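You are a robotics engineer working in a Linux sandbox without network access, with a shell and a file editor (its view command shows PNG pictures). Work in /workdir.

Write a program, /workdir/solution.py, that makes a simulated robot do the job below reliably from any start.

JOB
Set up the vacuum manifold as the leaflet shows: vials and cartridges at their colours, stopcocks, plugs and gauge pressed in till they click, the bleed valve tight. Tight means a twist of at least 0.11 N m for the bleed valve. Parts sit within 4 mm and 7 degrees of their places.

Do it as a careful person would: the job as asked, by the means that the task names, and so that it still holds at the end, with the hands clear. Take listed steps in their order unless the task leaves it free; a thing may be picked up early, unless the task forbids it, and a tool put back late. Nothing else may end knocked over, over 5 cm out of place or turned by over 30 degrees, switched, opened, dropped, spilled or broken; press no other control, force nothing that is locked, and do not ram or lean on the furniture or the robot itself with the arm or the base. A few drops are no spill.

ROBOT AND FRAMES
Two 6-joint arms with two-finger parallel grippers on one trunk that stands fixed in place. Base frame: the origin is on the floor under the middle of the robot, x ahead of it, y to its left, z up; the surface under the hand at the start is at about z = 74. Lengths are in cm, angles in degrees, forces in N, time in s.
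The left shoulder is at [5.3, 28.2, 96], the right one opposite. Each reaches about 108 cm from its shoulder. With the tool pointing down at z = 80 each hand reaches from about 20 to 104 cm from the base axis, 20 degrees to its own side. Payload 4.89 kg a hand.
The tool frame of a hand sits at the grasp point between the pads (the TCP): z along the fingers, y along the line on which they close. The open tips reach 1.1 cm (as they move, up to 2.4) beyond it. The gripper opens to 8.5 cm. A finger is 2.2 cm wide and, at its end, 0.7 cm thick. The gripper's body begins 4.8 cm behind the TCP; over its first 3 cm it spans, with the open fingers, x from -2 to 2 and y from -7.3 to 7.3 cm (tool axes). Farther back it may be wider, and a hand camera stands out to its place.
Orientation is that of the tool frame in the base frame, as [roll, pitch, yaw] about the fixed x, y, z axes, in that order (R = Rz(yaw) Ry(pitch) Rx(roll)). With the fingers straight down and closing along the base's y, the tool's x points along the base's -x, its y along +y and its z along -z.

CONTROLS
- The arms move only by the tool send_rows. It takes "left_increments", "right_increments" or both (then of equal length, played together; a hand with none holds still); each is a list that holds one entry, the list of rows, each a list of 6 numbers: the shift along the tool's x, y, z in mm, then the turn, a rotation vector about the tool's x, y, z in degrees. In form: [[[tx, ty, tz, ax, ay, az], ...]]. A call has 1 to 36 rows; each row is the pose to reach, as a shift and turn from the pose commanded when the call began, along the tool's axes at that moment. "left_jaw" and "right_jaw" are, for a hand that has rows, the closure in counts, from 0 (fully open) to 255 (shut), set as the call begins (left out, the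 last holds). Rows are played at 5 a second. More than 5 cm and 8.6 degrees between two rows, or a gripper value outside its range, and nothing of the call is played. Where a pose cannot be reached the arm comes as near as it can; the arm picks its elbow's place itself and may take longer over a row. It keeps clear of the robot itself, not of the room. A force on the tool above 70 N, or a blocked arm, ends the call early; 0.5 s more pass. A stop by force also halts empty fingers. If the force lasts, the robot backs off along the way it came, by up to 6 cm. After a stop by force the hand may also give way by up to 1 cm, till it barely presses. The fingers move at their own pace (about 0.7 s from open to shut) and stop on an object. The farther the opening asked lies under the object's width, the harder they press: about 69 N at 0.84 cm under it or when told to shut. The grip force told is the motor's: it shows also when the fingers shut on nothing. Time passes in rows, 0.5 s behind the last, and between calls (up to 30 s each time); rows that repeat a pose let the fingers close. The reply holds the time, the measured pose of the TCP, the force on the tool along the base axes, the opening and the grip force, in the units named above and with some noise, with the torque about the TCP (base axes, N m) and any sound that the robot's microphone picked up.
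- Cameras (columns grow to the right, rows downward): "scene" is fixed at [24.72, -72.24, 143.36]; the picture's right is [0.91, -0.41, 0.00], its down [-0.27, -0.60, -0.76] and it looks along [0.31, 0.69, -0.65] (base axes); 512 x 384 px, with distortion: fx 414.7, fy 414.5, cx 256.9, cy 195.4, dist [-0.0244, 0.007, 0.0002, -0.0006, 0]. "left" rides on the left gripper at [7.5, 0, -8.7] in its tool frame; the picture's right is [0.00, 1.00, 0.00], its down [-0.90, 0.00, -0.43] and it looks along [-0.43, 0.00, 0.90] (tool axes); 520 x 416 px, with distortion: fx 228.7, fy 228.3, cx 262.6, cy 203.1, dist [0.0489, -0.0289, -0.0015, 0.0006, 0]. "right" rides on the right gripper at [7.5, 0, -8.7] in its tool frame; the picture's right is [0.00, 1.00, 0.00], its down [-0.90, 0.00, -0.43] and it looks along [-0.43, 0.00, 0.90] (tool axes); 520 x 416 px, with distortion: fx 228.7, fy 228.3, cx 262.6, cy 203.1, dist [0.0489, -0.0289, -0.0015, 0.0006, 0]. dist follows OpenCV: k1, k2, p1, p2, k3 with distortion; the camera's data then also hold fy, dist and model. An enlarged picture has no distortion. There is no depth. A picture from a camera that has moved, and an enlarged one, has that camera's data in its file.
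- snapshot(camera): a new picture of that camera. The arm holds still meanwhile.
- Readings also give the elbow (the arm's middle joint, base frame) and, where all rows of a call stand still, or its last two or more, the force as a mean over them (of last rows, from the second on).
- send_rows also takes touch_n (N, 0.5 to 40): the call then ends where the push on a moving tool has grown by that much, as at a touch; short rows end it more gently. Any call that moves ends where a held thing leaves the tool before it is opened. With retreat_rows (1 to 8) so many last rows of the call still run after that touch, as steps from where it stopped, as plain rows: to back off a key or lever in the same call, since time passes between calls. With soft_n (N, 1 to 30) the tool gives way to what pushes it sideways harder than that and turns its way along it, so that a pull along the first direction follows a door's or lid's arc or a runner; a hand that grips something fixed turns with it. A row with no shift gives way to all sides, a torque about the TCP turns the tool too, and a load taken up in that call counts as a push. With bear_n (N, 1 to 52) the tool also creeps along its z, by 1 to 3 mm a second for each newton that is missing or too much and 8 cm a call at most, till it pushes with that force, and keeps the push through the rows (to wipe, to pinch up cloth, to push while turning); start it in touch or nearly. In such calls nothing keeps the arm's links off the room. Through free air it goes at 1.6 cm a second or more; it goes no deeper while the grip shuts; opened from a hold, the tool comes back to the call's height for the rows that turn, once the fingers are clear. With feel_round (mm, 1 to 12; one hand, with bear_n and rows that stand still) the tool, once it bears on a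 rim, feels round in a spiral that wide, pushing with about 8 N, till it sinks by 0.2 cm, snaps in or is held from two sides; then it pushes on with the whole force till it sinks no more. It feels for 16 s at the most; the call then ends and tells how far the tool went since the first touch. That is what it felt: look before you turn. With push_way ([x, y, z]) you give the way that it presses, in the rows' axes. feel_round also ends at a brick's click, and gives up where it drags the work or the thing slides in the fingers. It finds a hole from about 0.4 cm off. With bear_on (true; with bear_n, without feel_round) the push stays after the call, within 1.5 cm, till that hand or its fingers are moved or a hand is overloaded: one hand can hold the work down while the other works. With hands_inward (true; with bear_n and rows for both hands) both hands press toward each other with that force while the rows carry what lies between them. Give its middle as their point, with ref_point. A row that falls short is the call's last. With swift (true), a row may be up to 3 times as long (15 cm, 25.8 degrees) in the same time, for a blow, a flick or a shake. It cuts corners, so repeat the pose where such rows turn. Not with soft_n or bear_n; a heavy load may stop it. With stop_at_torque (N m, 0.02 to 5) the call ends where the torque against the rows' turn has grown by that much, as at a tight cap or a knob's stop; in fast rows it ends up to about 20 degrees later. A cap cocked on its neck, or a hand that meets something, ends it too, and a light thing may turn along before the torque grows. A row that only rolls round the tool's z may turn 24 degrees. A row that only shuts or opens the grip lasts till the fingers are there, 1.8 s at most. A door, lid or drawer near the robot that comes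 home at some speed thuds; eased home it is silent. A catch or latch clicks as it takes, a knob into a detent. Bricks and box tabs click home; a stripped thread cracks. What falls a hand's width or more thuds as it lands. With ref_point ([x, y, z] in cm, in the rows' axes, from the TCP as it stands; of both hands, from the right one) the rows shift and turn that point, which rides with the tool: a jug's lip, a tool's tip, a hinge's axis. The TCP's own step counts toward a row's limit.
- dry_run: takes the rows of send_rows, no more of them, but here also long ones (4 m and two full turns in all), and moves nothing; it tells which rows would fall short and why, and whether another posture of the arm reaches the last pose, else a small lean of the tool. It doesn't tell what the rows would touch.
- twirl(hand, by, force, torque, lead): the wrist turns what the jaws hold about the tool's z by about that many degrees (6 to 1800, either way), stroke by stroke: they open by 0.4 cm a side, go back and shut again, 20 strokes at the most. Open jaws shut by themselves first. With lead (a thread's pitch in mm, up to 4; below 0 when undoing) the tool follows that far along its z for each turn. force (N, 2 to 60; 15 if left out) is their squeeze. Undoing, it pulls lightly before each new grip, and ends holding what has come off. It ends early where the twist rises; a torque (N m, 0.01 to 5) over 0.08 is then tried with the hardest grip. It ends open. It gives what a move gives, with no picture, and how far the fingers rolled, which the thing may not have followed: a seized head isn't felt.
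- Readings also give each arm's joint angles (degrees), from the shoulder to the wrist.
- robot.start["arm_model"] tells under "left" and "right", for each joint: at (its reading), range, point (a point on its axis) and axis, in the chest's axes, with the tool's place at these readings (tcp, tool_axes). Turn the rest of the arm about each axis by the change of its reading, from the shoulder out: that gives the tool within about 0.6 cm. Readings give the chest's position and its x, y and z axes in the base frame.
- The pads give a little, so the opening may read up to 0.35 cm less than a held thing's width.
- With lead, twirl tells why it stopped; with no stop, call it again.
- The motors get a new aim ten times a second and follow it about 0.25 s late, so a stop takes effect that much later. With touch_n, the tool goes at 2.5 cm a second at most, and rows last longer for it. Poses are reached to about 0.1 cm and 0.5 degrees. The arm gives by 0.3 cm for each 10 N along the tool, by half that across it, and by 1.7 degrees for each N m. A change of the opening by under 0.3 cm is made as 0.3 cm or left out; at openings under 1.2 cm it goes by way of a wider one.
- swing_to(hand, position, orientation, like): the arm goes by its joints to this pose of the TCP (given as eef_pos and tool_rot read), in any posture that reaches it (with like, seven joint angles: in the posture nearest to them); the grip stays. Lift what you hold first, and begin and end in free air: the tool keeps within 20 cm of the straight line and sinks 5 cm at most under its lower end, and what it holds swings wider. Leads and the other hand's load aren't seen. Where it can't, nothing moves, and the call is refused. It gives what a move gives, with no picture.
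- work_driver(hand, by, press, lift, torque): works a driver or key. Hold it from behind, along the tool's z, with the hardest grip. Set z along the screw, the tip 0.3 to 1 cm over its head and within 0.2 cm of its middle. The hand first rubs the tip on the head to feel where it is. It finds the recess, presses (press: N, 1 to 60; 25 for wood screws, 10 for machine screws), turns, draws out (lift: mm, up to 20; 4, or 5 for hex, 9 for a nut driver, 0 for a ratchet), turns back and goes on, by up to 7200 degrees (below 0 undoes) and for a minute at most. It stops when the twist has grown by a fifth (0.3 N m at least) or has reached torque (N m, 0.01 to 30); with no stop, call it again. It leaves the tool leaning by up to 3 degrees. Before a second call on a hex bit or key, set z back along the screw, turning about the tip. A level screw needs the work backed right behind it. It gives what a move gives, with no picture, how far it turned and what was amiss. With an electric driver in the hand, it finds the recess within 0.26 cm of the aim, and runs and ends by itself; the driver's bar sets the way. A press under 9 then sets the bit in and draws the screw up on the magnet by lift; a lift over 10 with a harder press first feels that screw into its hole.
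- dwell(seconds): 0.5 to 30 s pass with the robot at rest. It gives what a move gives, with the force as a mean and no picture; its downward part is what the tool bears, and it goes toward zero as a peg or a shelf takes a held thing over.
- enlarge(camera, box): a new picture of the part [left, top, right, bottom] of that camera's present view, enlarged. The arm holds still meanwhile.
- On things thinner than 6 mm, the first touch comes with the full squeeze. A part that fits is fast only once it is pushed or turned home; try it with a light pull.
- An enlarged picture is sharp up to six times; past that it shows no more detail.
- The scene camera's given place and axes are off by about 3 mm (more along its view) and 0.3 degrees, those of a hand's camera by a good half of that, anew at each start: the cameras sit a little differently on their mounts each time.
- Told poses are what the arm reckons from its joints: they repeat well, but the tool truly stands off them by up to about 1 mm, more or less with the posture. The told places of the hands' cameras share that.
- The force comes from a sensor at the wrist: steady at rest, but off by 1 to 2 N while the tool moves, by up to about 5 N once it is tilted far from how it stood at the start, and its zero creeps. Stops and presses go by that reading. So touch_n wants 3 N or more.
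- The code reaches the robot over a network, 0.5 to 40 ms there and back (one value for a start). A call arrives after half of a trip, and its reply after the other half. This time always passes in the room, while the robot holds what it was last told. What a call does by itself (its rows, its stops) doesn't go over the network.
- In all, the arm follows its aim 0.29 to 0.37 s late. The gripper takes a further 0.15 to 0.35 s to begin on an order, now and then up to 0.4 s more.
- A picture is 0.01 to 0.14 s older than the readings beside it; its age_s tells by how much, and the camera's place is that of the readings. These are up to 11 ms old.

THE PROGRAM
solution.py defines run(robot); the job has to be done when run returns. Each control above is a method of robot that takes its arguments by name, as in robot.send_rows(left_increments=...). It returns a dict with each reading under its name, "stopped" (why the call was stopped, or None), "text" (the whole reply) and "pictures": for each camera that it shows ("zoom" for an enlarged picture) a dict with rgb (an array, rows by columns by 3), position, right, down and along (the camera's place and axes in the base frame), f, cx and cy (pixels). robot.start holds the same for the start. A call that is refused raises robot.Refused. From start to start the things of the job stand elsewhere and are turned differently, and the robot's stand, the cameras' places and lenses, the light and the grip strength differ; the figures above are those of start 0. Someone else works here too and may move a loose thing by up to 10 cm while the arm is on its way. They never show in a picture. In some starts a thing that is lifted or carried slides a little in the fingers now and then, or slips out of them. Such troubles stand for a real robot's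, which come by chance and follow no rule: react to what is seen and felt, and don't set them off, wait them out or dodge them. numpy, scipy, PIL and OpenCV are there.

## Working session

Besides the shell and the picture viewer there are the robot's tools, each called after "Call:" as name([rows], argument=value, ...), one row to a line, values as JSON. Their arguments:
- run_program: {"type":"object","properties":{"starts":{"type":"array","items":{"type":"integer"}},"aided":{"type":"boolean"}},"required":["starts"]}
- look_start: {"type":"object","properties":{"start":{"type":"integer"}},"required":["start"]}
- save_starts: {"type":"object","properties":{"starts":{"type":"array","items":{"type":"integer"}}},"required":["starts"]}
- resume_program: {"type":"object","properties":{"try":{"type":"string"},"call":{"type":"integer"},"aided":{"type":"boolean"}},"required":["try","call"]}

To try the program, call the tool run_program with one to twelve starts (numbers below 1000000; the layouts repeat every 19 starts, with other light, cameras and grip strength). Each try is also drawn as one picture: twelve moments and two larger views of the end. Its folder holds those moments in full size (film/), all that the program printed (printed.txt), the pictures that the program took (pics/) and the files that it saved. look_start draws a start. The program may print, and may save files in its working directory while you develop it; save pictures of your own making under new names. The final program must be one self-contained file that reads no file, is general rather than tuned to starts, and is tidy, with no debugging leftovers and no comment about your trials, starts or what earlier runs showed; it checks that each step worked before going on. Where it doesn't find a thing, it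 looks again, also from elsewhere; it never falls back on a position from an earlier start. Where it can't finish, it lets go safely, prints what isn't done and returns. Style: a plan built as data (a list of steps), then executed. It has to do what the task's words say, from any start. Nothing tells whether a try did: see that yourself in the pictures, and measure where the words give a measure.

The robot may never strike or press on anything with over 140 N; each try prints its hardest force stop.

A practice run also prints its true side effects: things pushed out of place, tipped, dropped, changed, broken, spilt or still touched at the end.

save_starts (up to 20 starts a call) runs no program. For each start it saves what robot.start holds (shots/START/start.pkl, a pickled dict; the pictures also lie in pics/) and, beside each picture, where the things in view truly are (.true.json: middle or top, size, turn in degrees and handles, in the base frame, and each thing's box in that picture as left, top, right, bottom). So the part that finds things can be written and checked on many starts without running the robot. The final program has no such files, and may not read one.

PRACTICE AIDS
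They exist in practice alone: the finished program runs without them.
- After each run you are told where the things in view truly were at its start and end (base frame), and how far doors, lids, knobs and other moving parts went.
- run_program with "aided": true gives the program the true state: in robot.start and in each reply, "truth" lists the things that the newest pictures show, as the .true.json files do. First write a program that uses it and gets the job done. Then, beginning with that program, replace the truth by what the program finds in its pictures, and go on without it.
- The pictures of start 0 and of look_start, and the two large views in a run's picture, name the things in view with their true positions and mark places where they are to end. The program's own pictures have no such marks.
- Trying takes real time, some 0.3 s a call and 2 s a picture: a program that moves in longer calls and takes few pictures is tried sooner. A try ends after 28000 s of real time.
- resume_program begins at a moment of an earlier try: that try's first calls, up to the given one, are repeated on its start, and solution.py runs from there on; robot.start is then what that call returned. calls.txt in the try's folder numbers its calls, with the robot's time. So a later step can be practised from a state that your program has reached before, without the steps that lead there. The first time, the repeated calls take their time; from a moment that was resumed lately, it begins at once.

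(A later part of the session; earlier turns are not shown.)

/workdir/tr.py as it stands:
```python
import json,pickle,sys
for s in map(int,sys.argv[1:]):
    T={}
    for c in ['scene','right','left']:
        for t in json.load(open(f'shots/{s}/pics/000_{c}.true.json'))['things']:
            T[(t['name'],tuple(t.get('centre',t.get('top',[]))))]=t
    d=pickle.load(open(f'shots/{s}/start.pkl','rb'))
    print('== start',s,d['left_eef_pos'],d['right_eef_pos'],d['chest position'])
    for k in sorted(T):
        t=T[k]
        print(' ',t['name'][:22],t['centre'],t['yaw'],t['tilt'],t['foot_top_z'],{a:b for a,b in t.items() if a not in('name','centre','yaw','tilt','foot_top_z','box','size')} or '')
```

```bash
cd /workdir && cat src/g_moves.py src/h_skills.py src/i_plan.py dbg.py x2.py
```

```text
# --------------------------------------------------------- choosing a move

EASY = 1.6


def seat_goals(bench, step):
    """The places of a step that are still free, with each turn that the part may have there."""
    base = bench.named(step.base)[0].pose
    return [Goal(base @ Pose(turn(Z, yaw), seat), step.entry, label)
            for label, seat in step.seats.items() if not bench.named(label) for yaw in step.turns]


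def rack_goals(bench, part):
    """The free holes of the part's own rack."""
    goals = []
    for rack in bench.named(rack_of(part.name)):
        for hole in rack.shape.holes:
            foot = rack.pose([*hole.at, rack_floor(part.name)])
            if not any(overlap(part.at(Pose(p=foot)), other) for other in bench.loose):
                goals += [Goal(Pose(turn(Z, yaw), foot), hole.z - rack_floor(part.name)) for yaw in ANY_TURN]
    return goals


def clear_spots(bench, arm, part):
    """Places on the table with room around them, the roomiest and nearest first."""
    things = bench.things(part)
    places = np.array([[x, y * arm.sign, TABLE + 1.5] for x in range(36, 84, 3) for y in range(-6, 52, 3)], float)
    places = places[[cv2.pointPolygonTest(bench.area, tuple(place[:2]), True) > 2 for place in places]]
    room = np.min([thing.distance(places) for thing in things], axis=0)
    worth = np.minimum(room, 9) - 0.04 * np.linalg.norm(places - part.middle, axis=1)
    spots = []
    for k in np.argsort(-worth):
        if room[k] > part.shape.reach + 1 and all(np.linalg.norm(places[k] - spot) > 8 for spot in spots):
            spots.append(places[k])
    return spots[:3]


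def lying_goals(part, spot, yaw):
    """The part on its side at a spot, its head toward yaw: as it is rolled now, and rolled otherwise."""
    level = part.axis * [1, 1, 0] if abs(part.axis[2]) < 0.999 else X
    R = turn(Z, yaw - heading(level)) @ swing(part.axis, level) @ part.pose.R
    goals = []
    for roll in ANY_TURN:
        pose = Pose(R @ turn(Z, roll), spot - R @ (Z * part.shape.middle))
        goals.append(Goal(pose.moved(Z * (TABLE - pose(part.shape.hull)[:, 2].min())), 0.0, cost=0.004 * abs(wrap(roll))))
    return goals


def straight_move(bench, arm, part, step, things):
    """A way to bring the part to its place with one grasp, or None."""
    return plan_pick(arm, part, feasible(arm, part, grasps(part, step.slants), things), seat_goals(bench, step), things)


def move_to_rack(bench, arm, part, things):
    return plan_pick(arm, part, feasible(arm, part, grasps(part, SLANTS), things), rack_goals(bench, part), things)


def move_aside(bench, arm, part, suits):
    """A way to lay the part down in the clear, in a pose that suits what is to come; or None."""
    things = bench.things(part)
    options = feasible(arm, part, grasps(part, SLANTS), things)
    if abs(part.axis[2]) < 0.7:
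        options = sorted(options + feasible(arm, part, pinches(part), things, 0.0), key=lambda grasp: grasp.cost)
    if any(way_out(arm, part, grasp, things) for grasp in options):
        for spot, yaw in itertools.product(clear_spots(bench, arm, part), (135, 180, 90, -135, 45, -90, 0, -45)):
            goals = lying_goals(part, spot, yaw * arm.sign)
            if suits(part.at(goals[0].pose), things) and (pick := plan_pick(arm, part, options, goals, things)):
                return pick
    return None


def detour(bench, arm, part, step):
    """A way to stand the part in its rack, or to lay it down elsewhere, so that it can be grasped better; or None."""
    def seated(laid, things):
        onward = straight_move(bench, arm, laid, step, things)
        return onward and onward.cost < EASY

    def racked(laid, things):
        return move_to_rack(bench, arm, laid, things)

    if part.name in LARGE:
        return None
    return (step.slants != (0,) and move_aside(bench, arm, part, seated)
            or racked(part, bench.things(part)) or move_aside(bench, arm, part, racked))


def plan_move(bench, step, parts):
    """The next move toward a step: straight to its place, or by a detour, or of a part that is in the way."""
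    for rank in (0, 1):
        pairs = [(bench.arms_for(part.middle)[rank], part) for part in parts]
        picks = [pick for arm, part in pairs if (pick := straight_move(bench, arm, part, step, bench.things(part)))]
        best = min(picks, key=lambda pick: pick.cost, default=None)
        if best and best.cost < EASY:
            return best
        for arm, part in pairs:
            if pick := detour(bench, arm, part, step):
                picks.append(pick._replace(cost=pick.cost + 0.6))
                if pick.cost < EASY:
                    break
        if picks:
            return min(picks, key=lambda pick: pick.cost)
    for part in parts:
        for other in sorted(bench.loose, key=lambda thing: thing.distance(part.middle[None])[0])[1:3]:
            if other.name not in LARGE and np.linalg.norm(other.middle - part.middle) < 8:
                if pick := move_aside(bench, bench.arms_for(other.middle)[0], other, lambda laid, things: True):
                    return pick
    raise Trouble(f"there is no way to take the {step.part}")


# ------------------------------------------------------------------ skills

TIGHT = 0.11


def in_hand(arm):
    return arm.held.at(arm.pose @ arm.held.pose)


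def holding(arm, pose):
    """The pose of the tool that puts the held part at this pose."""
    return pose @ arm.held.pose.inverse()


def check_hold(arm):
    """Measures how the held part sits in the fingers, where it may have slid or tipped."""
    held = in_hand(arm)
    view = arm.look_at(held.middle, min(held.shape.reach * 1.2, 9))
    view.blocks.pop()

    def fitted(pose):
        return fit(held.at(pose), [view], (), (0.3, 0.04, 0.3, 0.4, 5, 5), (0.3, 0.2, 0.12, 0.08, 0.05, 0.04), pose, arm.pose.R)

    found = fitted(held.pose)
    shifts = grid((0.8, 0.1), (0, 1), (1.2, 0.1)) @ arm.pose.R.T
    tipped = [held.at(held.pose.turned(turn(arm.pose.R[:, 1], tip), arm.pose.p + 1.8 * arm.pose.R[:, 2])) for tip in range(-24, 25, 6)]
    scores = np.array([slide(thing, [view], shifts, gap=0.08) for thing in tipped])
    tip, shift = np.unravel_index(scores.argmax(), scores.shape)
    slid = fitted(tipped[tip].pose.moved(shifts[shift]))
    if slid.score > 1.15 * found.score + 0.3:
        found = slid
    note("hold", arm, view, held, found)
    if found.match < 0.25:
        raise Trouble(f"the {held.name} isn't seen in the fingers")
    arm.held = found.at(arm.pose.inverse() @ found.pose)


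def take(bench, pick):
    """Picks a part up, after a last look that it is still there."""
    arm, part, grasp = pick.arm, pick.part, pick.grasp
    arm.travel(backed(part.pose @ grasp.pose, 5), bench.things(), gap=grasp.opening)
    view = arm.look_at(part.middle, min(part.shape.reach + 1.5, 9))
    again = fit(part, [view], bench.things(part), (0.3, 0.3, 0.02, 0.2, 0.2, 3), (0.25, 0.15, 0.1, 0.06))
    note("last", arm, view, part, again)
    if again.match < 0.3:
        raise Trouble(f"the {part.name} is no longer where it was")
    part.pose = again.pose
    pose = part.pose @ grasp.pose
    arm.tried.append(pose)
    arm.move(backed(pose, 1.6), pace=1.5)
    arm.follow([pose], pace=0.3, touch_n=8)
    if arm.pose.apart(pose)[0] > 0.4:
        raise Trouble(f"the fingers met something on their way to the {part.name}")
    arm.grip(max(grasp.width - grasp.squeeze, 0))
    if arm.squeeze < 8 or not -0.55 < arm.gap - grasp.width < 0.5:
        raise Trouble(f"the fingers missed the {part.name}")
    bench.loose.remove(part)
    arm.held = part.at(arm.pose.inverse() @ part.pose)
    arm.move(*[arm.pose.moved(shift) for shift in pick.exit], pace=1.0)


def let_go(arm, opening):
    """Opens the fingers and draws them back; gives the part as it was left."""
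    part, arm.held = in_hand(arm), None
    arm.grip(opening)
    arm.move(backed(arm.pose, 1.5), backed(arm.pose, 4), pace=1.0)
    return part


def lower(bench, arm, goal):
    """Carries the held part over its goal and lowers it till it touches; gives the pose that it is to have."""
    arm.travel(holding(arm, goal.pose.moved(Z * (goal.entry + 1.8))), bench.things())
    check_hold(arm)
    pose, part = goal.pose, in_hand(arm)
    if not (goal.label and part.kind in ("stopcock", *LARGE)):
        pose = Pose(swing(part.axis, pose.R[:, 2]) @ part.pose.R, pose.p)
    arm.move(holding(arm, pose.moved(Z * (goal.entry + 1.4))), holding(arm, pose.moved(Z * (goal.entry + 0.6))), pace=1.0)
    arm.follow([holding(arm, pose.moved(-Z * 0.8))], pace=0.15 if goal.entry < 3 else 0.3, touch_n=4)
    state(arm, "touch %.2f" % proud(arm, pose))
    return pose


def proud(arm, pose):
    """How far the held part stands above this pose."""
    return in_hand(arm).pose.p[2] - pose.p[2]


def push_down(arm, force, rows=5, **options):
    arm.send([arm.pose] * rows, bear_n=force, push_way=(arm.pose.R.T @ -Z).tolist(), **options)
    state(arm, "push %g" % force)


def set_down(bench, arm, goal):
    """Sets the held part down at its goal, feeling for the way in where it lands on a rim."""
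    pose = lower(bench, arm, goal)
    if goal.entry and proud(arm, pose) > 0.5 * goal.entry:
        push_down(arm, 8, feel_round=4)
        push_down(arm, 2)
        arm.follow([arm.pose.moved(-Z * (proud(arm, pose) + 0.8))], pace=0.2, touch_n=4)
    if proud(arm, pose) > max(min(0.5 * goal.entry, 1.2), 0.6 * (not goal.entry)):
        raise Trouble(f"the {arm.held.name} doesn't go down to its place")


def press_in(bench, arm, goal):
    """Presses the held part into its port till it clicks."""
    pose = lower(bench, arm, goal)
    arm.heard.clear()
    push_down(arm, 50, feel_round=4)
    push_down(arm, 2)
    if not arm.heard:
        raise Trouble(f"the {arm.held.name} didn't click in")


def twist(arm, torque):
    """Turns what is between the fingers a little farther, with the hardest grip; tells whether it bears this torque."""
    if arm.joints[-1] > 120:
        arm.move(arm.pose @ Pose(turn(Z, -45)))
    arm.grip(0)
    reply = arm.send([arm.pose @ Pose(turn(Z, roll)) for roll in range(1, 31)], stop_at_torque=torque)
    state(arm, "twist %s" % arm.torque)
    return bool(reply["stopped"])


def screw_in(bench, arm, goal):
    """Starts the held part in its thread and turns it till it is tight."""
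    lower(bench, arm, goal)
    push_down(arm, 8, feel_round=3)
    push_down(arm, 3)
    for _ in range(6):
        reply = arm.read(arm.robot.twirl(hand=arm.side, by=1800, force=25, torque=1.5 * TIGHT, lead=0.8))
        state(arm, "twirl")
        part, arm.held = arm.held, None
        tight = twist(arm, 1.2 * TIGHT)
        arm.held = part
        if tight:
            return
    raise Trouble(f"the {arm.held.name} doesn't get tight")


# ---------------------------------------------------------------- the plan

# seats: the places on the base, by the name that the part has there; entry: how deep it goes in;
# turns: those it may have about its axis; slants: of the fingers to its axis.
Step = namedtuple("Step", "part base seats entry turns slants skill")


def build_plan(strip):
    """The leaflet's steps, for the places that the colours have on the strip."""
    straight, slanted = (0,), [slant for slant in SLANTS if abs(slant) <= 90]
    colours = sorted(COLOURS, key=strip.get)
    ends = {f"{side} plug": (0, y, LID_PORT - 1.0) for side, y in zip(("right", "left"), END_SLOTS)}
    ports = {f"{c} stopcock": (0, strip[c], LID_PORT - 1.0) for c in colours}
    return [
        Step("valve", "tank", {"valve": VALVE_PORT - Z * 1.0}, 1.0, ANY_TURN, straight, screw_in),
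        Step("gauge", "tank", {"gauge": GAUGE_PORT - Z * 1.4}, 1.4, ANY_TURN, slanted, press_in),
        Step("carrier", "tank", {"carrier": Z * PLATE_TOP}, TANK_TOP - PLATE_TOP, (0, 180), straight, set_down),
        *[Step(f"{c} vial", "carrier", {f"{c} vial": (0, strip[c], 0.5)}, TANK_TOP - 1.5, ANY_TURN, straight, set_down) for c in colours],
        Step("lid", "tank", {"lid": Z * (TANK_TOP - 0.72)}, 0.72, (0, 180), straight, set_down),
        *[Step("plug", "lid", ends, 1.0, ANY_TURN, slanted, press_in) for _ in ends],
        *[Step("stopcock", "lid", ports, 1.0, (180,), slanted, press_in) for _ in ports],
        *[Step(f"{c} cartridge", f"{c} stopcock", {f"{c} cartridge": Z * 3.8}, 0.9, ANY_TURN, slanted, set_down) for c in colours],
    ]


def confirm(bench, arm, part, goal):
    """Looks that a part that was let go sits at its place, and notes it there."""
    views = bench.views_of(arm, part.middle, max(part.shape.reach, 7), 2, [part])
    seen = fit(part, views, bench.things(), (0.5, 0.5, 0.2, 3, 3, 10))
    note("confirm", arm, views[0], part.at(goal.pose), seen)
    print("     off", seen.pose.p - goal.pose.p, "tilt %.1f yaw %.1f" % (angle(seen.axis, Z), wrap(heading(seen.pose.R[:, 0]) - heading(goal.pose.R[:, 0]))))
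    if seen.match < 0.2:
        raise Trouble(f"the {part.name} isn't seen at its place")
    facing = bench.named("tank")[0].pose.R
    if part.name in LARGE and seen.pose.R[:, 0] @ facing[:, 0] < 0:
        seen.pose = seen.pose @ Pose(turn(Z, 180))
    seen.looked_at_by = arm
    bench.settle(seen, goal.label)
    if part.kind in ("plug", "stopcock"):
        bench.refit(arm, bench.named("lid"), views)


def attempt(bench, step):
    """Makes one move toward a step, and tells whether that finished it."""
    pick = plan_move(bench, step, bench.find(step.part))
    arm = bench.use(pick.arm)
    base = bench.named(step.base)[0]
    if pick.goal.label and base.looked_at_by is not arm:
        before = base.pose
        bench.measure(arm, base, pick.goal.pose.p)
        pick = pick._replace(goal=pick.goal._replace(pose=base.pose @ before.inverse() @ pick.goal.pose))
    describe(pick)
    bench.taken_from = pick.part.pose
    take(bench, pick)
    (step.skill if pick.goal.label else set_down)(bench, arm, pick.goal)
    part = let_go(arm, pick.release)
    if pick.goal.label:
        confirm(bench, arm, part, pick.goal)
    else:
        bench.loose.append(part)
    return bool(pick.goal.label)


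def recover(bench):
    """Frees the hands after trouble: what is still held is put back on the table."""
    for arm in bench.arms.values():
        if arm.held:
            try:
                put_back(bench, arm)
            except (Trouble, bench.robot.Refused) as trouble:
                print(f"  {trouble}")
        elif arm.pose.p[2] < TABLE + 24:
            arm.grip(min(arm.gap + 1, OPEN))
            arm.follow([backed(arm.pose, 3), backed(arm.pose, 3).moved(3 * Z)], pace=1.0)
    for thing in bench.things():
        thing.looked_at_by = None


def put_back(bench, arm):
    arm.move(arm.pose.moved(Z * 3), pace=1.0)
    part = in_hand(arm)
    grasp = Grasp(arm.held.pose.inverse(), arm.gap, arm.gap + 0.4, None, None, 0)
    goals = [Goal(bench.taken_from, 3.0)]
    end = best_goal(arm, grasp, goals, bench.things(), {})
    goal, release = end[1:] if end else (goals[0], arm.gap + 1)
    lower(bench, arm, goal)
    bench.loose.append(let_go(arm, release))


def carry_out(bench, step):
    troubles = 0
    for _ in range(12):
        try:
            if attempt(bench, step):
                return True
        except (Trouble, bench.robot.Refused) as trouble:
            print(f"  {trouble}")
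            recover(bench)
            troubles += 1
            if troubles == 6:
                break
    return False


def run(robot):
    bench = Bench(robot)
    bench.survey()
    plan = build_plan(bench.strip)
    for number, step in enumerate(plan):
        print(f"Step {number + 1}: {step.part}")
        if not carry_out(bench, step):
            print("Not done:", ", ".join(step.part for step in plan[number:]))
            break
    for arm in bench.arms.values():
        bench.park(arm)


# ---- dev only
np.set_printoptions(precision=2,suppress=True,linewidth=200)
_n=[0]; VERB=[True]; TRUTH=[]
def _crop(view,things,size=360):
    s=size/view.size[0]; im=cv2.resize(view.raw[:,:,::-1],None,fx=s,fy=s,interpolation=cv2.INTER_AREA); im=(255*(im/255.)**.8).astype(np.uint8)
    for t,c in zip(things,((0,255,255),(255,0,255))):
        for a in view.outline(t)[1]: cv2.circle(im,tuple(np.round(((a+.5)*s-.5)*16).astype(int)),12,c,-1,cv2.LINE_AA,4)
    return im
def note(tag,arm,view,a,b):
    _n[0]+=1; d=arm.pose.R.T@(b.pose.p-a.pose.p); r=arm.pose.R.T@Rotation.from_matrix(b.pose.R@a.pose.R.T).as_rotvec(degrees=True)
    tr=[t for t in TRUTH if np.linalg.norm(b.middle-t['centre'])<1.5 and b.kind in t['name']]
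    print(f' [{_n[0]}] {tag} {b.name} m{b.match:.2f} tip shift',d,'turn',r.round(1),('err %s tilt %.0f/%s'%(b.middle-tr[0]['centre'],angle(b.axis,Z),tr[0]['tilt'])) if tr else '')
    im=_crop(view,[a,b]); cv2.putText(im,f'{_n[0]} {tag}',(4,16),0,.55,(0,255,0),1); cv2.imwrite(f'n{_n[0]:03d}.png',im)
_STD=tuple(f'{s}_{k}' for s in('left','right') for k in('eef_pos','tool_rot','ft_force','wrist_torque','finger_gap','grasp_force','joint angles','elbow','mean force'))+('clock','chest','left joints','right joints')
_read=Arm.read
def read(self,reply):
    _read(self,reply)
    extra=[l.replace("the force on the tool changed by as much as was asked; the commanded pose now lies on the row's line, as far along as the tool got",'TOUCH') for l in reply['text'].split('\n') if l.strip() and not l.startswith(_STD)]
    if extra or VERB[0]==2: print('   t%.0f'%reply['clock'],self.side[0],self.pose.p,'F',self.force.round(1),'gap %.2f/%.0fN'%(self.gap,reply[self.side+'_grasp_force']),'|',' / '.join(extra)[:300])
    return reply
Arm.read=read
def picture(self,box):
    r=self.robot.enlarge(camera=self.side,box=[int(v) for v in box]); TRUTH[:]=r.get('truth') or []
    return r['pictures']['zoom']
Arm.picture=picture
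def state(arm,tag=''):
    print('   ',tag,'tcp',arm.pose.p,'F',arm.force.round(1),'gap %.2f'%arm.gap,('tip %s'%(arm.pose@arm.held.pose).p) if arm.held else '')
def show(bench):
    for t in bench.things(): print('  ',t.name,t.middle,'tilt %.0f m%.2f'%(angle(t.axis,Z),t.match))

def describe(p):
    t=p.part.pose@p.grasp.pose; g=p.goal.pose@p.grasp.pose
    print('  >',p.arm.side,p.part.name,p.part.middle,'tilt %.0f ->'%angle(p.part.axis,Z),p.goal.label or 'REST %s'%p.goal.pose.p,'c%.1f slant %.0f handtilt %.0f>%.0f ex%d'%(p.cost,angle(p.grasp.pose.R[:,2],-Z),angle(t.R[:,2],-Z),angle(g.R[:,2],-Z),len(p.exit)),flush=True)

import os,re,time,traceback
_plan=build_plan
def START():
    m=re.search(r'start(\d+)',os.getcwd()); return int(m.group(1)) if m else -1
SUB={3:('valve','gauge'),0:('lid','plug','stopcock','cartridge'),11:('lid','stopcock','cartridge'),8:('lid','plug','stopcock')}
def build_plan(strip):
    print(os.getcwd(),strip)
    return [s for s in _plan(strip) if s.part.split()[-1] in SUB.get(START(),(s.part.split()[-1],))]
_rec=recover; _nr=[0]
def recover(bench):
    _nr[0]+=1
    if _nr[0]>3: raise SystemExit
    _rec(bench)
```

View /workdir/start0/pics/000_scene.png

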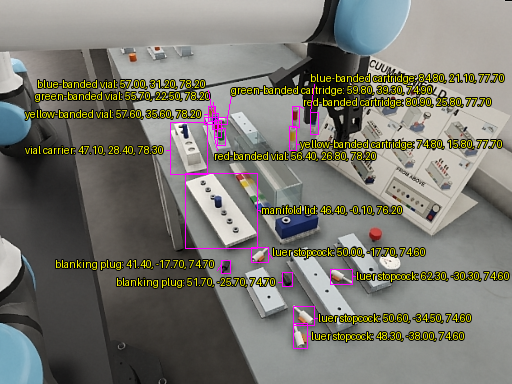

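```bash
cd /workdir; cut -c1-230 runs/011_start8/printed.txt | head -120
```

```text
/workdir/runs/011_start8 {'blue': -6.4, 'green': -3.2, 'yellow': 3.2, 'red': 6.4}
Step 1: lid
  > left lid [58.05  3.63 76.11] tilt 0 -> lid c0.0 slant 0 handtilt 0>0 ex1
 [1] last lid m0.89 tip shift [ 0.01  0.04 -0.01] turn [0. 0. 0.] err [-0.04 -0.04 -0.08] tilt 0/0
 [2] hold lid m0.85 tip shift [ 0.01  0.04 -0.02] turn [0.  0.4 0. ] err [-0.01  0.01 -0.  ] tilt 0/0
   t132 l [70.29  2.42 87.94] F [ 0.4 -0.1 -1.6] gap 1.79/59N | stopped in row 12 (left hand): TOUCH
    touch 0.07 tcp [70.29  2.42 87.94] F [ 0.4 -0.1 -1.6] gap 1.79 tip [70.34  2.4  83.32]
 [3] confirm lid m0.90 tip shift [ 0.01 -0.07 -0.02] turn [0.2 0.2 0. ] err [ 0.   -0.02  0.02] tilt 0/0
     off [-0.01 -0.07  0.02] tilt 0.3 yaw -0.0
Step 2: plug
  > right plug [ 52.6  -12.4   74.59] tilt 89 -> right plug c0.5 slant 42 handtilt 47>42 ex1
 [4] last plug m0.77 tip shift [-0.09  0.05  0.09] turn [-0.  0. -0.] err [ 0.14 -0.09 -0.1 ] tilt 89/90
 [5] hold plug m0.71 tip shift [-0.03  0.   -0.04] turn [-0.  -0.2 -0.1] err [-0.05 -0.04 -0.17] tilt 1/1
   t196 r [71.92 -8.03 89.01] F [-0.2 -0.2 -1.5] gap 1.40/45N | stopped in row 9 (right hand): TOUCH
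    touch 0.71 tcp [71.92 -8.03 89.01] F [-0.2 -0.2 -1.5] gap 1.40 tip [70.25 -7.2  85.25]
   t213 r [71.68 -7.83 88.7 ] F [2.4 1.6 4.9] gap 1.40/46N | the right tool went since the first touch: [-0.25, 0.23, -0.25]
    push 50 tcp [71.68 -7.83 88.7 ] F [2.4 1.6 4.9] gap 1.40 tip [69.98 -7.05 84.95]
    push 2 tcp [71.66 -7.82 88.69] F [0.2 1.7 3. ] gap 1.40 tip [69.95 -7.05 84.94]
  the plug didn't click in
 [6] hold plug m0.74 tip shift [-0.1  -0.   -0.25] turn [-0.  -5.7  0.1] err [ 0.13 -0.05 -0.12] tilt 95/96
   t230 r [ 50.92 -11.69  76.64] F [1.5 2.7 2.5] gap 1.40/46N | stopped in row 15 (right hand): TOUCH
    touch 0.05 tcp [ 50.92 -11.69  76.64] F [1.5 2.7 2.5] gap 1.40 tip [ 54.14 -12.88  74.62]
  > right plug [ 53.88 -18.06  74.6 ] tilt 87 -> right plug c0.3 slant 30 handtilt 57>30 ex1
 [7] last plug m0.69 tip shift [-0.07 -0.03 -0.11] turn [-0.7 -0.   0.4] err [ 0.03  0.07 -0.1 ] tilt 87/90
 [8] hold plug m0.94 tip shift [0.06 0.01 0.03] turn [-0.  -0.3  0.8] err [ 0.12 -0.03 -0.06] tilt 0/3
   t289 r [68.7  -7.63 89.48] F [0.8 1.7 1.2] gap 1.40/50N | stopped in row 8 (right hand): TOUCH
    touch 0.96 tcp [68.7  -7.63 89.48] F [0.8 1.7 1.2] gap 1.40 tip [70.23 -7.26 85.48]
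   t293 r [68.6  -7.59 87.57] F [0.  2.1 5.5] gap 1.40/49N | the right tool went since the first touch: [-0.1, 0.01, -1.62] / heard: snap / stopped in row 5 (right hand): it sank and bears again, or is held from two sides; the com
    push 50 tcp [68.6  -7.59 87.57] F [0.  2.1 5.5] gap 1.40 tip [70.73 -7.02 83.88]
    push 2 tcp [68.67 -7.6  87.59] F [1.5 2.  2.4] gap 1.40 tip [70.81 -7.03 83.91]
 [9] confirm plug m0.78 tip shift [-0.47  0.12  0.36] turn [-2.3 -7.6  0.8] err [ 0.1   0.01 -0.25] tilt 8/1
     off [ 0.47  0.12 -0.36] tilt 7.7 yaw -0.8
Step 3: plug
  > right plug [ 52.37 -12.74  74.65] tilt 89 -> left plug c0.6 slant 42 handtilt 47>42 ex1
 [10] last plug m0.74 tip shift [-0.02  0.02  0.02] turn [-0.3  0.  -0.2] err [ 0.   -0.04 -0.05] tilt 89/90
 [11] hold plug m0.76 tip shift [ 1.26  0.03 -0.89] turn [ 0.3 12.6 -3.1] err [0.02 0.04 1.45] tilt 13/1
  the right arm was stopped short (None)
 [12] hold plug m0.67 tip shift [ 0.7  -0.   -0.01] turn [ 0.   6.4 -0.1] 
   t347 r [ 51.47 -12.5   76.24] F [1.5 2.3 1.9] gap 1.40/49N | stopped in row 16 (right hand): TOUCH
    touch -0.43 tcp [ 51.47 -12.5   76.24] F [1.5 2.3 1.9] gap 1.40 tip [ 53.89 -13.32  74.18]
  > right plug [ 54.28 -13.44  74.65] tilt 89 -> left plug c0.6 slant 42 handtilt 47>42 ex1
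 [13] last plug m0.80 tip shift [ 0.03  0.03 -0.03] turn [0. 0. 0.] err [-0.05 -0.09 -0.05] tilt 89/90
 [14] hold plug m0.73 tip shift [0.06 0.07 0.02] turn [-0.   1.  -4.6] err [-0.03  0.04  0.09] tilt 3/2
   t404 r [71.25 10.51 89.35] F [-0.7  0.2 -2.9] gap 1.40/49N | stopped in row 7 (right hand): TOUCH
    touch 1.09 tcp [71.25 10.51 89.35] F [-0.7  0.2 -2.9] gap 1.40 tip [70.28 12.01 85.54]
   t422 r [71.35 10.19 88.93] F [ 8.7 11.6  5.3] gap 1.40/50N | the right tool went since the first touch: [0.09, -0.28, -0.25]
    push 50 tcp [71.35 10.19 88.93] F [ 8.7 11.6  5.3] gap 1.40 tip [70.41 11.77 85.14]
    push 2 tcp [71.35 10.18 88.94] F [ 8.8 10.9  1.9] gap 1.40 tip [70.41 11.75 85.15]
  the plug didn't click in
 [15] hold plug m0.71 tip shift [ 0.02  0.03 -0.02] turn [ 0.   1.  -2.3] err [ 0.1  -0.02  0.24] tilt 88/78
   t437 r [ 52.34 -12.49  76.74] F [1.1 1.7 2.4] gap 1.40/50N | stopped in row 14 (right hand): TOUCH
    touch 0.28 tcp [ 52.34 -12.49  76.74] F [1.1 1.7 2.4] gap 1.40 tip [ 55.76 -14.04  74.9 ]
  > right plug [ 54.17 -13.31  74.63] tilt 89 -> left plug c0.7 slant 42 handtilt 47>42 ex1
 [16] last plug m0.44 tip shift [-0.04 -0.06 -0.04] turn [-1.2  0.   1.1] err [-0.04  0.   -0.07] tilt 89/90
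 [17] hold plug m0.77 tip shift [ 0.06 -0.12  0.04] turn [ 0.  -0.7 -4.8] err [ 0.01  0.03 -0.02] tilt 4/2
   t486 r [69.41 10.33 89.55] F [0.  1.4 1. ] gap 1.40/48N | stopped in row 6 (right hand): TOUCH
    touch 1.18 tcp [69.41 10.33 89.55] F [0.  1.4 1. ] gap 1.40 tip [70.23 11.95 85.63]
   t504 r [69.41 10.35 89.47] F [-2.7  1.3  9.2] gap 1.40/47N | the right tool went since the first touch: [0.02, 0.06, -0.07]
    push 50 tcp [69.41 10.35 89.47] F [-2.7  1.3  9.2] gap 1.40 tip [70.27 11.98 85.56]
    push 2 tcp [69.46 10.34 89.48] F [-0.1  1.2  2.2] gap 1.40 tip [70.31 11.96 85.56]
  the plug didn't click in
```

```bash
cd /workdir && ls runs runs/011_start8 | head -80; python3 tr.py 8
```

```text
runs:
002_start3
003_start0
004_start0
005_start0
006_start0
006_start1
006_start2
006_start3
006_start4
006_start5
006_start6
006_start7
006_start8
006_start9
007_start10
007_start11
007_start12
007_start13
007_start14
007_start15
007_start16
007_start17
007_start18
008_start0
009_start0
010_start0
011_start0
011_start11
011_start3
011_start8

runs/011_start8:
calls.txt
film
film.png
n001.png
n002.png
n003.png
n004.png
n005.png
n006.png
n007.png
n008.png
n009.png
n010.png
n011.png
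n012.png
n013.png
n014.png
n015.png
n016.png
n017.png
pics
printed.txt
solution.py
== start 8 [65.16, 34.34, 106.07] [54.11, -14.59, 111.03] [-0.02, 0.02, 95.99]
  blanking plug [52.6, -12.3, 74.7] -19.0 90 [74.0, 75.4] 
  blanking plug [53.9, -18.0, 74.7] -91.0 90 [74.0, 75.4] 
  blue-banded cartridge [76.8, 27.8, 78.5] -90.0 0 [74.8, 82.1] 
  blue-banded vial [66.6, 30.3, 78.2] -97.0 0 [74.5, 81.9] 
  green-banded cartridge [77.4, 45.1, 77.7] -171.0 0 [74.0, 81.3] 
  green-banded vial [65.4, 21.6, 78.2] -97.0 0 [74.5, 81.9] 
  luer stopcock [63.0, -23.1, 74.6] 49.0 90 [73.7, 75.5] 
  luer stopcock [63.1, -18.5, 74.6] -137.0 90 [73.7, 75.5] 
  luer stopcock [65.9, -41.8, 77.2] 157.0 3 [74.8, 79.7] 
  luer stopcock [68.1, -34.7, 77.2] -97.0 0 [74.9, 79.6] 
  manifold lid [58.1, 3.7, 76.2] 78.0 0 [74.0, 78.3] 
  red-banded cartridge [89.1, 33.9, 77.7] -177.0 0 [74.0, 81.3] 
  red-banded vial [66.0, 25.9, 78.2] -97.0 0 [74.5, 81.9] 
  vial carrier [55.1, 30.6, 78.3] -92.0 0 [74.0, 82.6] 
  yellow-banded cartridg [82.0, 12.3, 77.7] 82.0 0 [74.0, 81.3] 
  yellow-banded vial [67.2, 34.6, 78.2] -97.0 0 [74.5, 81.9] 
```

```bash
cd /workdir && cut -c1-200 runs/011_start3/printed.txt | head -40; grep -h "confirm\|touch" runs/010_start0/printed.txt | cut -c1-150 | head -20; grep -h "touch \|push\|snap\|confirm\|>" runs/011_start11/printed.txt | cut -c1-190 | head -30
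```

```text
/workdir/runs/011_start3 {'blue': -6.4, 'green': -3.2, 'yellow': 3.2, 'red': 6.4}
Step 1: valve
  > right valve [ 79.9  -21.1   75.51] tilt 0 -> valve c0.1 slant 0 handtilt 0>0 ex1
 [1] last valve m0.96 tip shift [-0.01  0.01 -0.  ] turn [-0.  0. -0.] 
 [2] hold valve m0.93 tip shift [-0.    0.02 -0.  ] turn [ 0.  -0.4  0. ] 
   t142 r [57.51 -9.19 83.03] F [-1.6  1.1 -1.7] gap 2.57/63N | stopped in row 7 (right hand): TOUCH
    touch 0.74 tcp [57.51 -9.19 83.03] F [-1.6  1.1 -1.7] gap 2.57 tip [57.46 -9.13 78.72]
   t148 r [57.46 -9.24 83.04] F [0.9 0.1 0.1] gap 2.57/62N | the right tool went since the first touch: [-0.09, -0.02, 0.01] / stopped in row 5 (right hand): it sank and bears again, or is held from t
    push 8 tcp [57.46 -9.24 83.04] F [0.9 0.1 0.1] gap 2.57 tip [57.45 -9.17 78.73]
    push 3 tcp [57.46 -9.23 83.03] F [ 0.3 -0.5  3.1] gap 2.57 tip [57.45 -9.16 78.72]
   t220 r [57.49 -9.21 82.9 ] F [ 0.1 -0.1  0.2] gap 3.81/0N | fingers rolled: 1080.0 / strokes: 7
    twirl tcp [57.49 -9.21 82.9 ] F [ 0.1 -0.1  0.2] gap 3.81 tip [57.57 -9.29 78.6 ]
    twist [-0.02  0.02  0.02] tcp [57.51 -9.2  82.9 ] F [ 0.2  0.1 -0.2] gap 2.57 
   t298 r [57.57 -9.22 82.62] F [ 0.5  0.3 -0.2] gap 3.81/0N | fingers rolled: 910.0 / strokes: 6
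    twirl tcp [57.57 -9.22 82.62] F [ 0.5  0.3 -0.2] gap 3.81 tip [57.64 -9.28 78.32]
    twist [-0.04  0.01  0.01] tcp [57.48 -9.2  82.59] F [-0.2 -0.2  0.3] gap 2.57 
   t336 r [57.52 -9.17 82.59] F [ 0.4 -0.1  0.3] gap 3.81/0N | fingers rolled: 109.0 / strokes: 3 / stopped: the twist at the wrist rose to the torque asked for
    twirl tcp [57.52 -9.17 82.59] F [ 0.4 -0.1  0.3] gap 3.81 tip [57.57 -9.14 78.28]
   t339 r [57.52 -9.17 82.6 ] F [0.5 0.5 0.5] gap 2.57/80N | stopped in row 3 (right hand): the torque grew by the amount asked; the commanded pose is now the measured one
    twist [-0.06  0.05 -0.08] tcp [57.52 -9.17 82.6 ] F [0.5 0.5 0.5] gap 2.57 
 [3] confirm valve m0.91 tip shift [ 0.01 -0.05 -0.17] turn [ 0.7 -0.3 57.2] 
     off [-0.01 -0.05  0.17] tilt 0.8 yaw -57.2
Step 2: gauge
  > right gauge [ 75.8  -28.95  77.13] tilt 0 -> gauge c0.1 slant 0 handtilt 0>0 ex1
 [4] last gauge m0.53 tip shift [-0.04  0.01  0.  ] turn [ 0. -0. -0.] 
 [5] hold gauge m0.63 tip shift [-0.13  0.03  0.1 ] turn [ 0.1 -0.6  0.2] 
   t369 r [63.21 -9.2  83.81] F [ 1.   1.3 -0.1] gap 4.21/70N | stopped in row 9 (right hand): TOUCH
    touch 1.19 tcp [63.21 -9.2  83.81] F [ 1.   1.3 -0.1] gap 4.21 tip [63.13 -9.06 78.76]
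   t373 r [63.22 -9.17 82.65] F [-2.7  1.   2.6] gap 4.21/70N | the right tool went since the first touch: [0.0, 0.06, -0.92] / heard: snap / stopped in row 5 (right hand): it sank and bears again, or
    push 50 tcp [63.22 -9.17 82.65] F [-2.7  1.   2.6] gap 4.21 tip [63.09 -9.08 77.6 ]
    push 2 tcp [63.22 -9.17 82.65] F [-2.2  1.1  1.4] gap 4.21 tip [63.09 -9.08 77.6 ]
 [6] confirm gauge m0.60 tip shift [-0.25  0.07 -0.05] turn [-0.7 -2.7 -0.2] 
     off [0.25 0.07 0.05] tilt 2.7 yaw 0.3
    touch tcp [ 57.45 -14.26  83.17] F [-0.2 -0.8 -0.9] gap 2.55 tip [ 57.47 -14.21  78.88]
    touch tcp [60.25  2.51 84.08] F [-0.3  0.4  0.2] gap 1.36 tip [60.27  2.48 75.05]
    touch tcp [60.46 -3.85 83.95] F [0.2 0.4 0.6] gap 1.77 tip [60.35 -3.86 75.69]
    touch tcp [60.31 -0.63 83.96] F [0.  0.3 0.2] gap 1.77 tip [60.3  -0.72 75.75]
    touch tcp [60.3   5.77 83.93] F [0.4 0.1 1.2] gap 1.80 tip [60.25  5.77 75.67]
    touch tcp [60.47  8.92 83.96] F [-0.2  0.4  0.3] gap 1.77 tip [60.26  8.92 75.68]
    touch tcp [60.22  2.55 87.98] F [ 0.   0.4 -1.8] gap 1.77 tip [60.23  2.48 83.28]
  > left lid [52.86 -1.76 76.18] tilt 0 -> lid c0.0 slant 0 handtilt 0>0 ex1
    touch -0.01 tcp [65.42 -2.61 87.99] F [ 0.4 -0.3 -1.6] gap 1.75 tip [65.37 -2.63 83.29]
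 [3] confirm lid m0.86 tip shift [-0.05 -0.02 -0.01] turn [ 0.1 -0.   0.1] err [ 0.05 -0.09  0.06] tilt 0/0
  > right stopcock [ 61.54 -29.39  77.31] tilt 0 -> blue stopcock c0.0 slant 0 handtilt 0>0 ex1
    touch 0.34 tcp [65.63 -8.97 91.47] F [ 0.2  0.3 -0.6] gap 1.27 tip [65.37 -8.92 84.96]
   t207 r [65.67 -9.02 89.31] F [-1.4  0.6  3. ] gap 1.27/50N | the right tool went since the first touch: [0.06, -0.04, -2.1] / heard: snap / stopped in row 5 (right hand): it sank and bear
    push 50 tcp [65.67 -9.02 89.31] F [-1.4  0.6  3. ] gap 1.27 tip [65.25 -9.01 82.81]
    push 2 tcp [65.67 -9.01 89.31] F [-0.7  0.   1.9] gap 1.27 tip [65.25 -9.   82.81]
 [6] confirm stopcock m0.30 tip shift [-0.05 -0.04  1.87] turn [-0.3  0.5 -1.7] err [ 0.08  0.01 -0.79] tilt 1/0
  > right stopcock [ 61.52 -33.78  77.3 ] tilt 0 -> green stopcock c0.1 slant 0 handtilt 0>0 ex1
    touch 0.24 tcp [65.64 -5.68 91.44] F [ 0.4 -0.2 -0.4] gap 1.27 tip [65.47 -5.76 84.88]
   t247 r [65.69 -5.74 89.33] F [-4.9 -0.1  3.6] gap 1.27/50N | the right tool went since the first touch: [0.01, -0.08, -1.98] / heard: snap / stopped in row 5 (right hand): it sank and bea
    push 50 tcp [65.69 -5.74 89.33] F [-4.9 -0.1  3.6] gap 1.27 tip [65.31 -5.83 82.78]
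    push 2 tcp [65.69 -5.77 89.33] F [-3.5  1.2  2.2] gap 1.27 tip [65.33 -5.84 82.77]
 [9] confirm stopcock m0.31 tip shift [-0.07  0.02  1.9 ] turn [-0.2  0.1 -4.5] err [ 0.14  0.02 -0.81] tilt 0/0
  > right stopcock [ 71.85 -53.87  74.57] tilt 90 -> red stopcock c0.5 slant 42 handtilt 48>42 ex1
    touch 0.99 tcp [65.88  1.7  90.01] F [-0.2  3.5  0.3] gap 1.93 tip [65.49  3.86 85.55]
   t294 r [65.67  1.64 87.35] F [-4.4  1.3  4.6] gap 1.93/50N | the right tool went since the first touch: [-0.19, -0.1, -2.57] / heard: snap / stopped in row 5 (right hand): it sank and bea
    push 50 tcp [65.67  1.64 87.35] F [-4.4  1.3  4.6] gap 1.93 tip [65.23  4.47 83.28]
    push 2 tcp [65.68  1.64 87.36] F [-5.3  2.7  1.8] gap 1.93 tip [65.22  4.46 83.29]
 [12] confirm stopcock m0.61 tip shift [0.03 0.08 0.99] turn [-2.3 -0.2  2. ] err [0.06 0.04 0.02] tilt 2/1
  > right stopcock [ 53.96 -41.62  74.58] tilt 89 -> yellow stopcock c1.4 slant 54 handtilt 35>54 ex1
    touch 0.64 tcp [65.68 -1.35 89.62] F [-0.5  2.7 -1.4] gap 1.93 tip [65.41  0.59 85.24]
    push 50 tcp [65.5  -1.38 88.47] F [-1.2  2.3  2.8] gap 1.93 tip [65.15  0.49 84.07]
    push 2 tcp [65.5  -1.38 88.47] F [-1.2  2.2  2.2] gap 1.93 tip [65.16  0.48 84.06]
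    touch 3.29 tcp [ 54.3  -39.55  78.87] F [ 0.5 -2.4 -1. ] gap 1.27 tip [ 54.09 -43.9   77.91]
```

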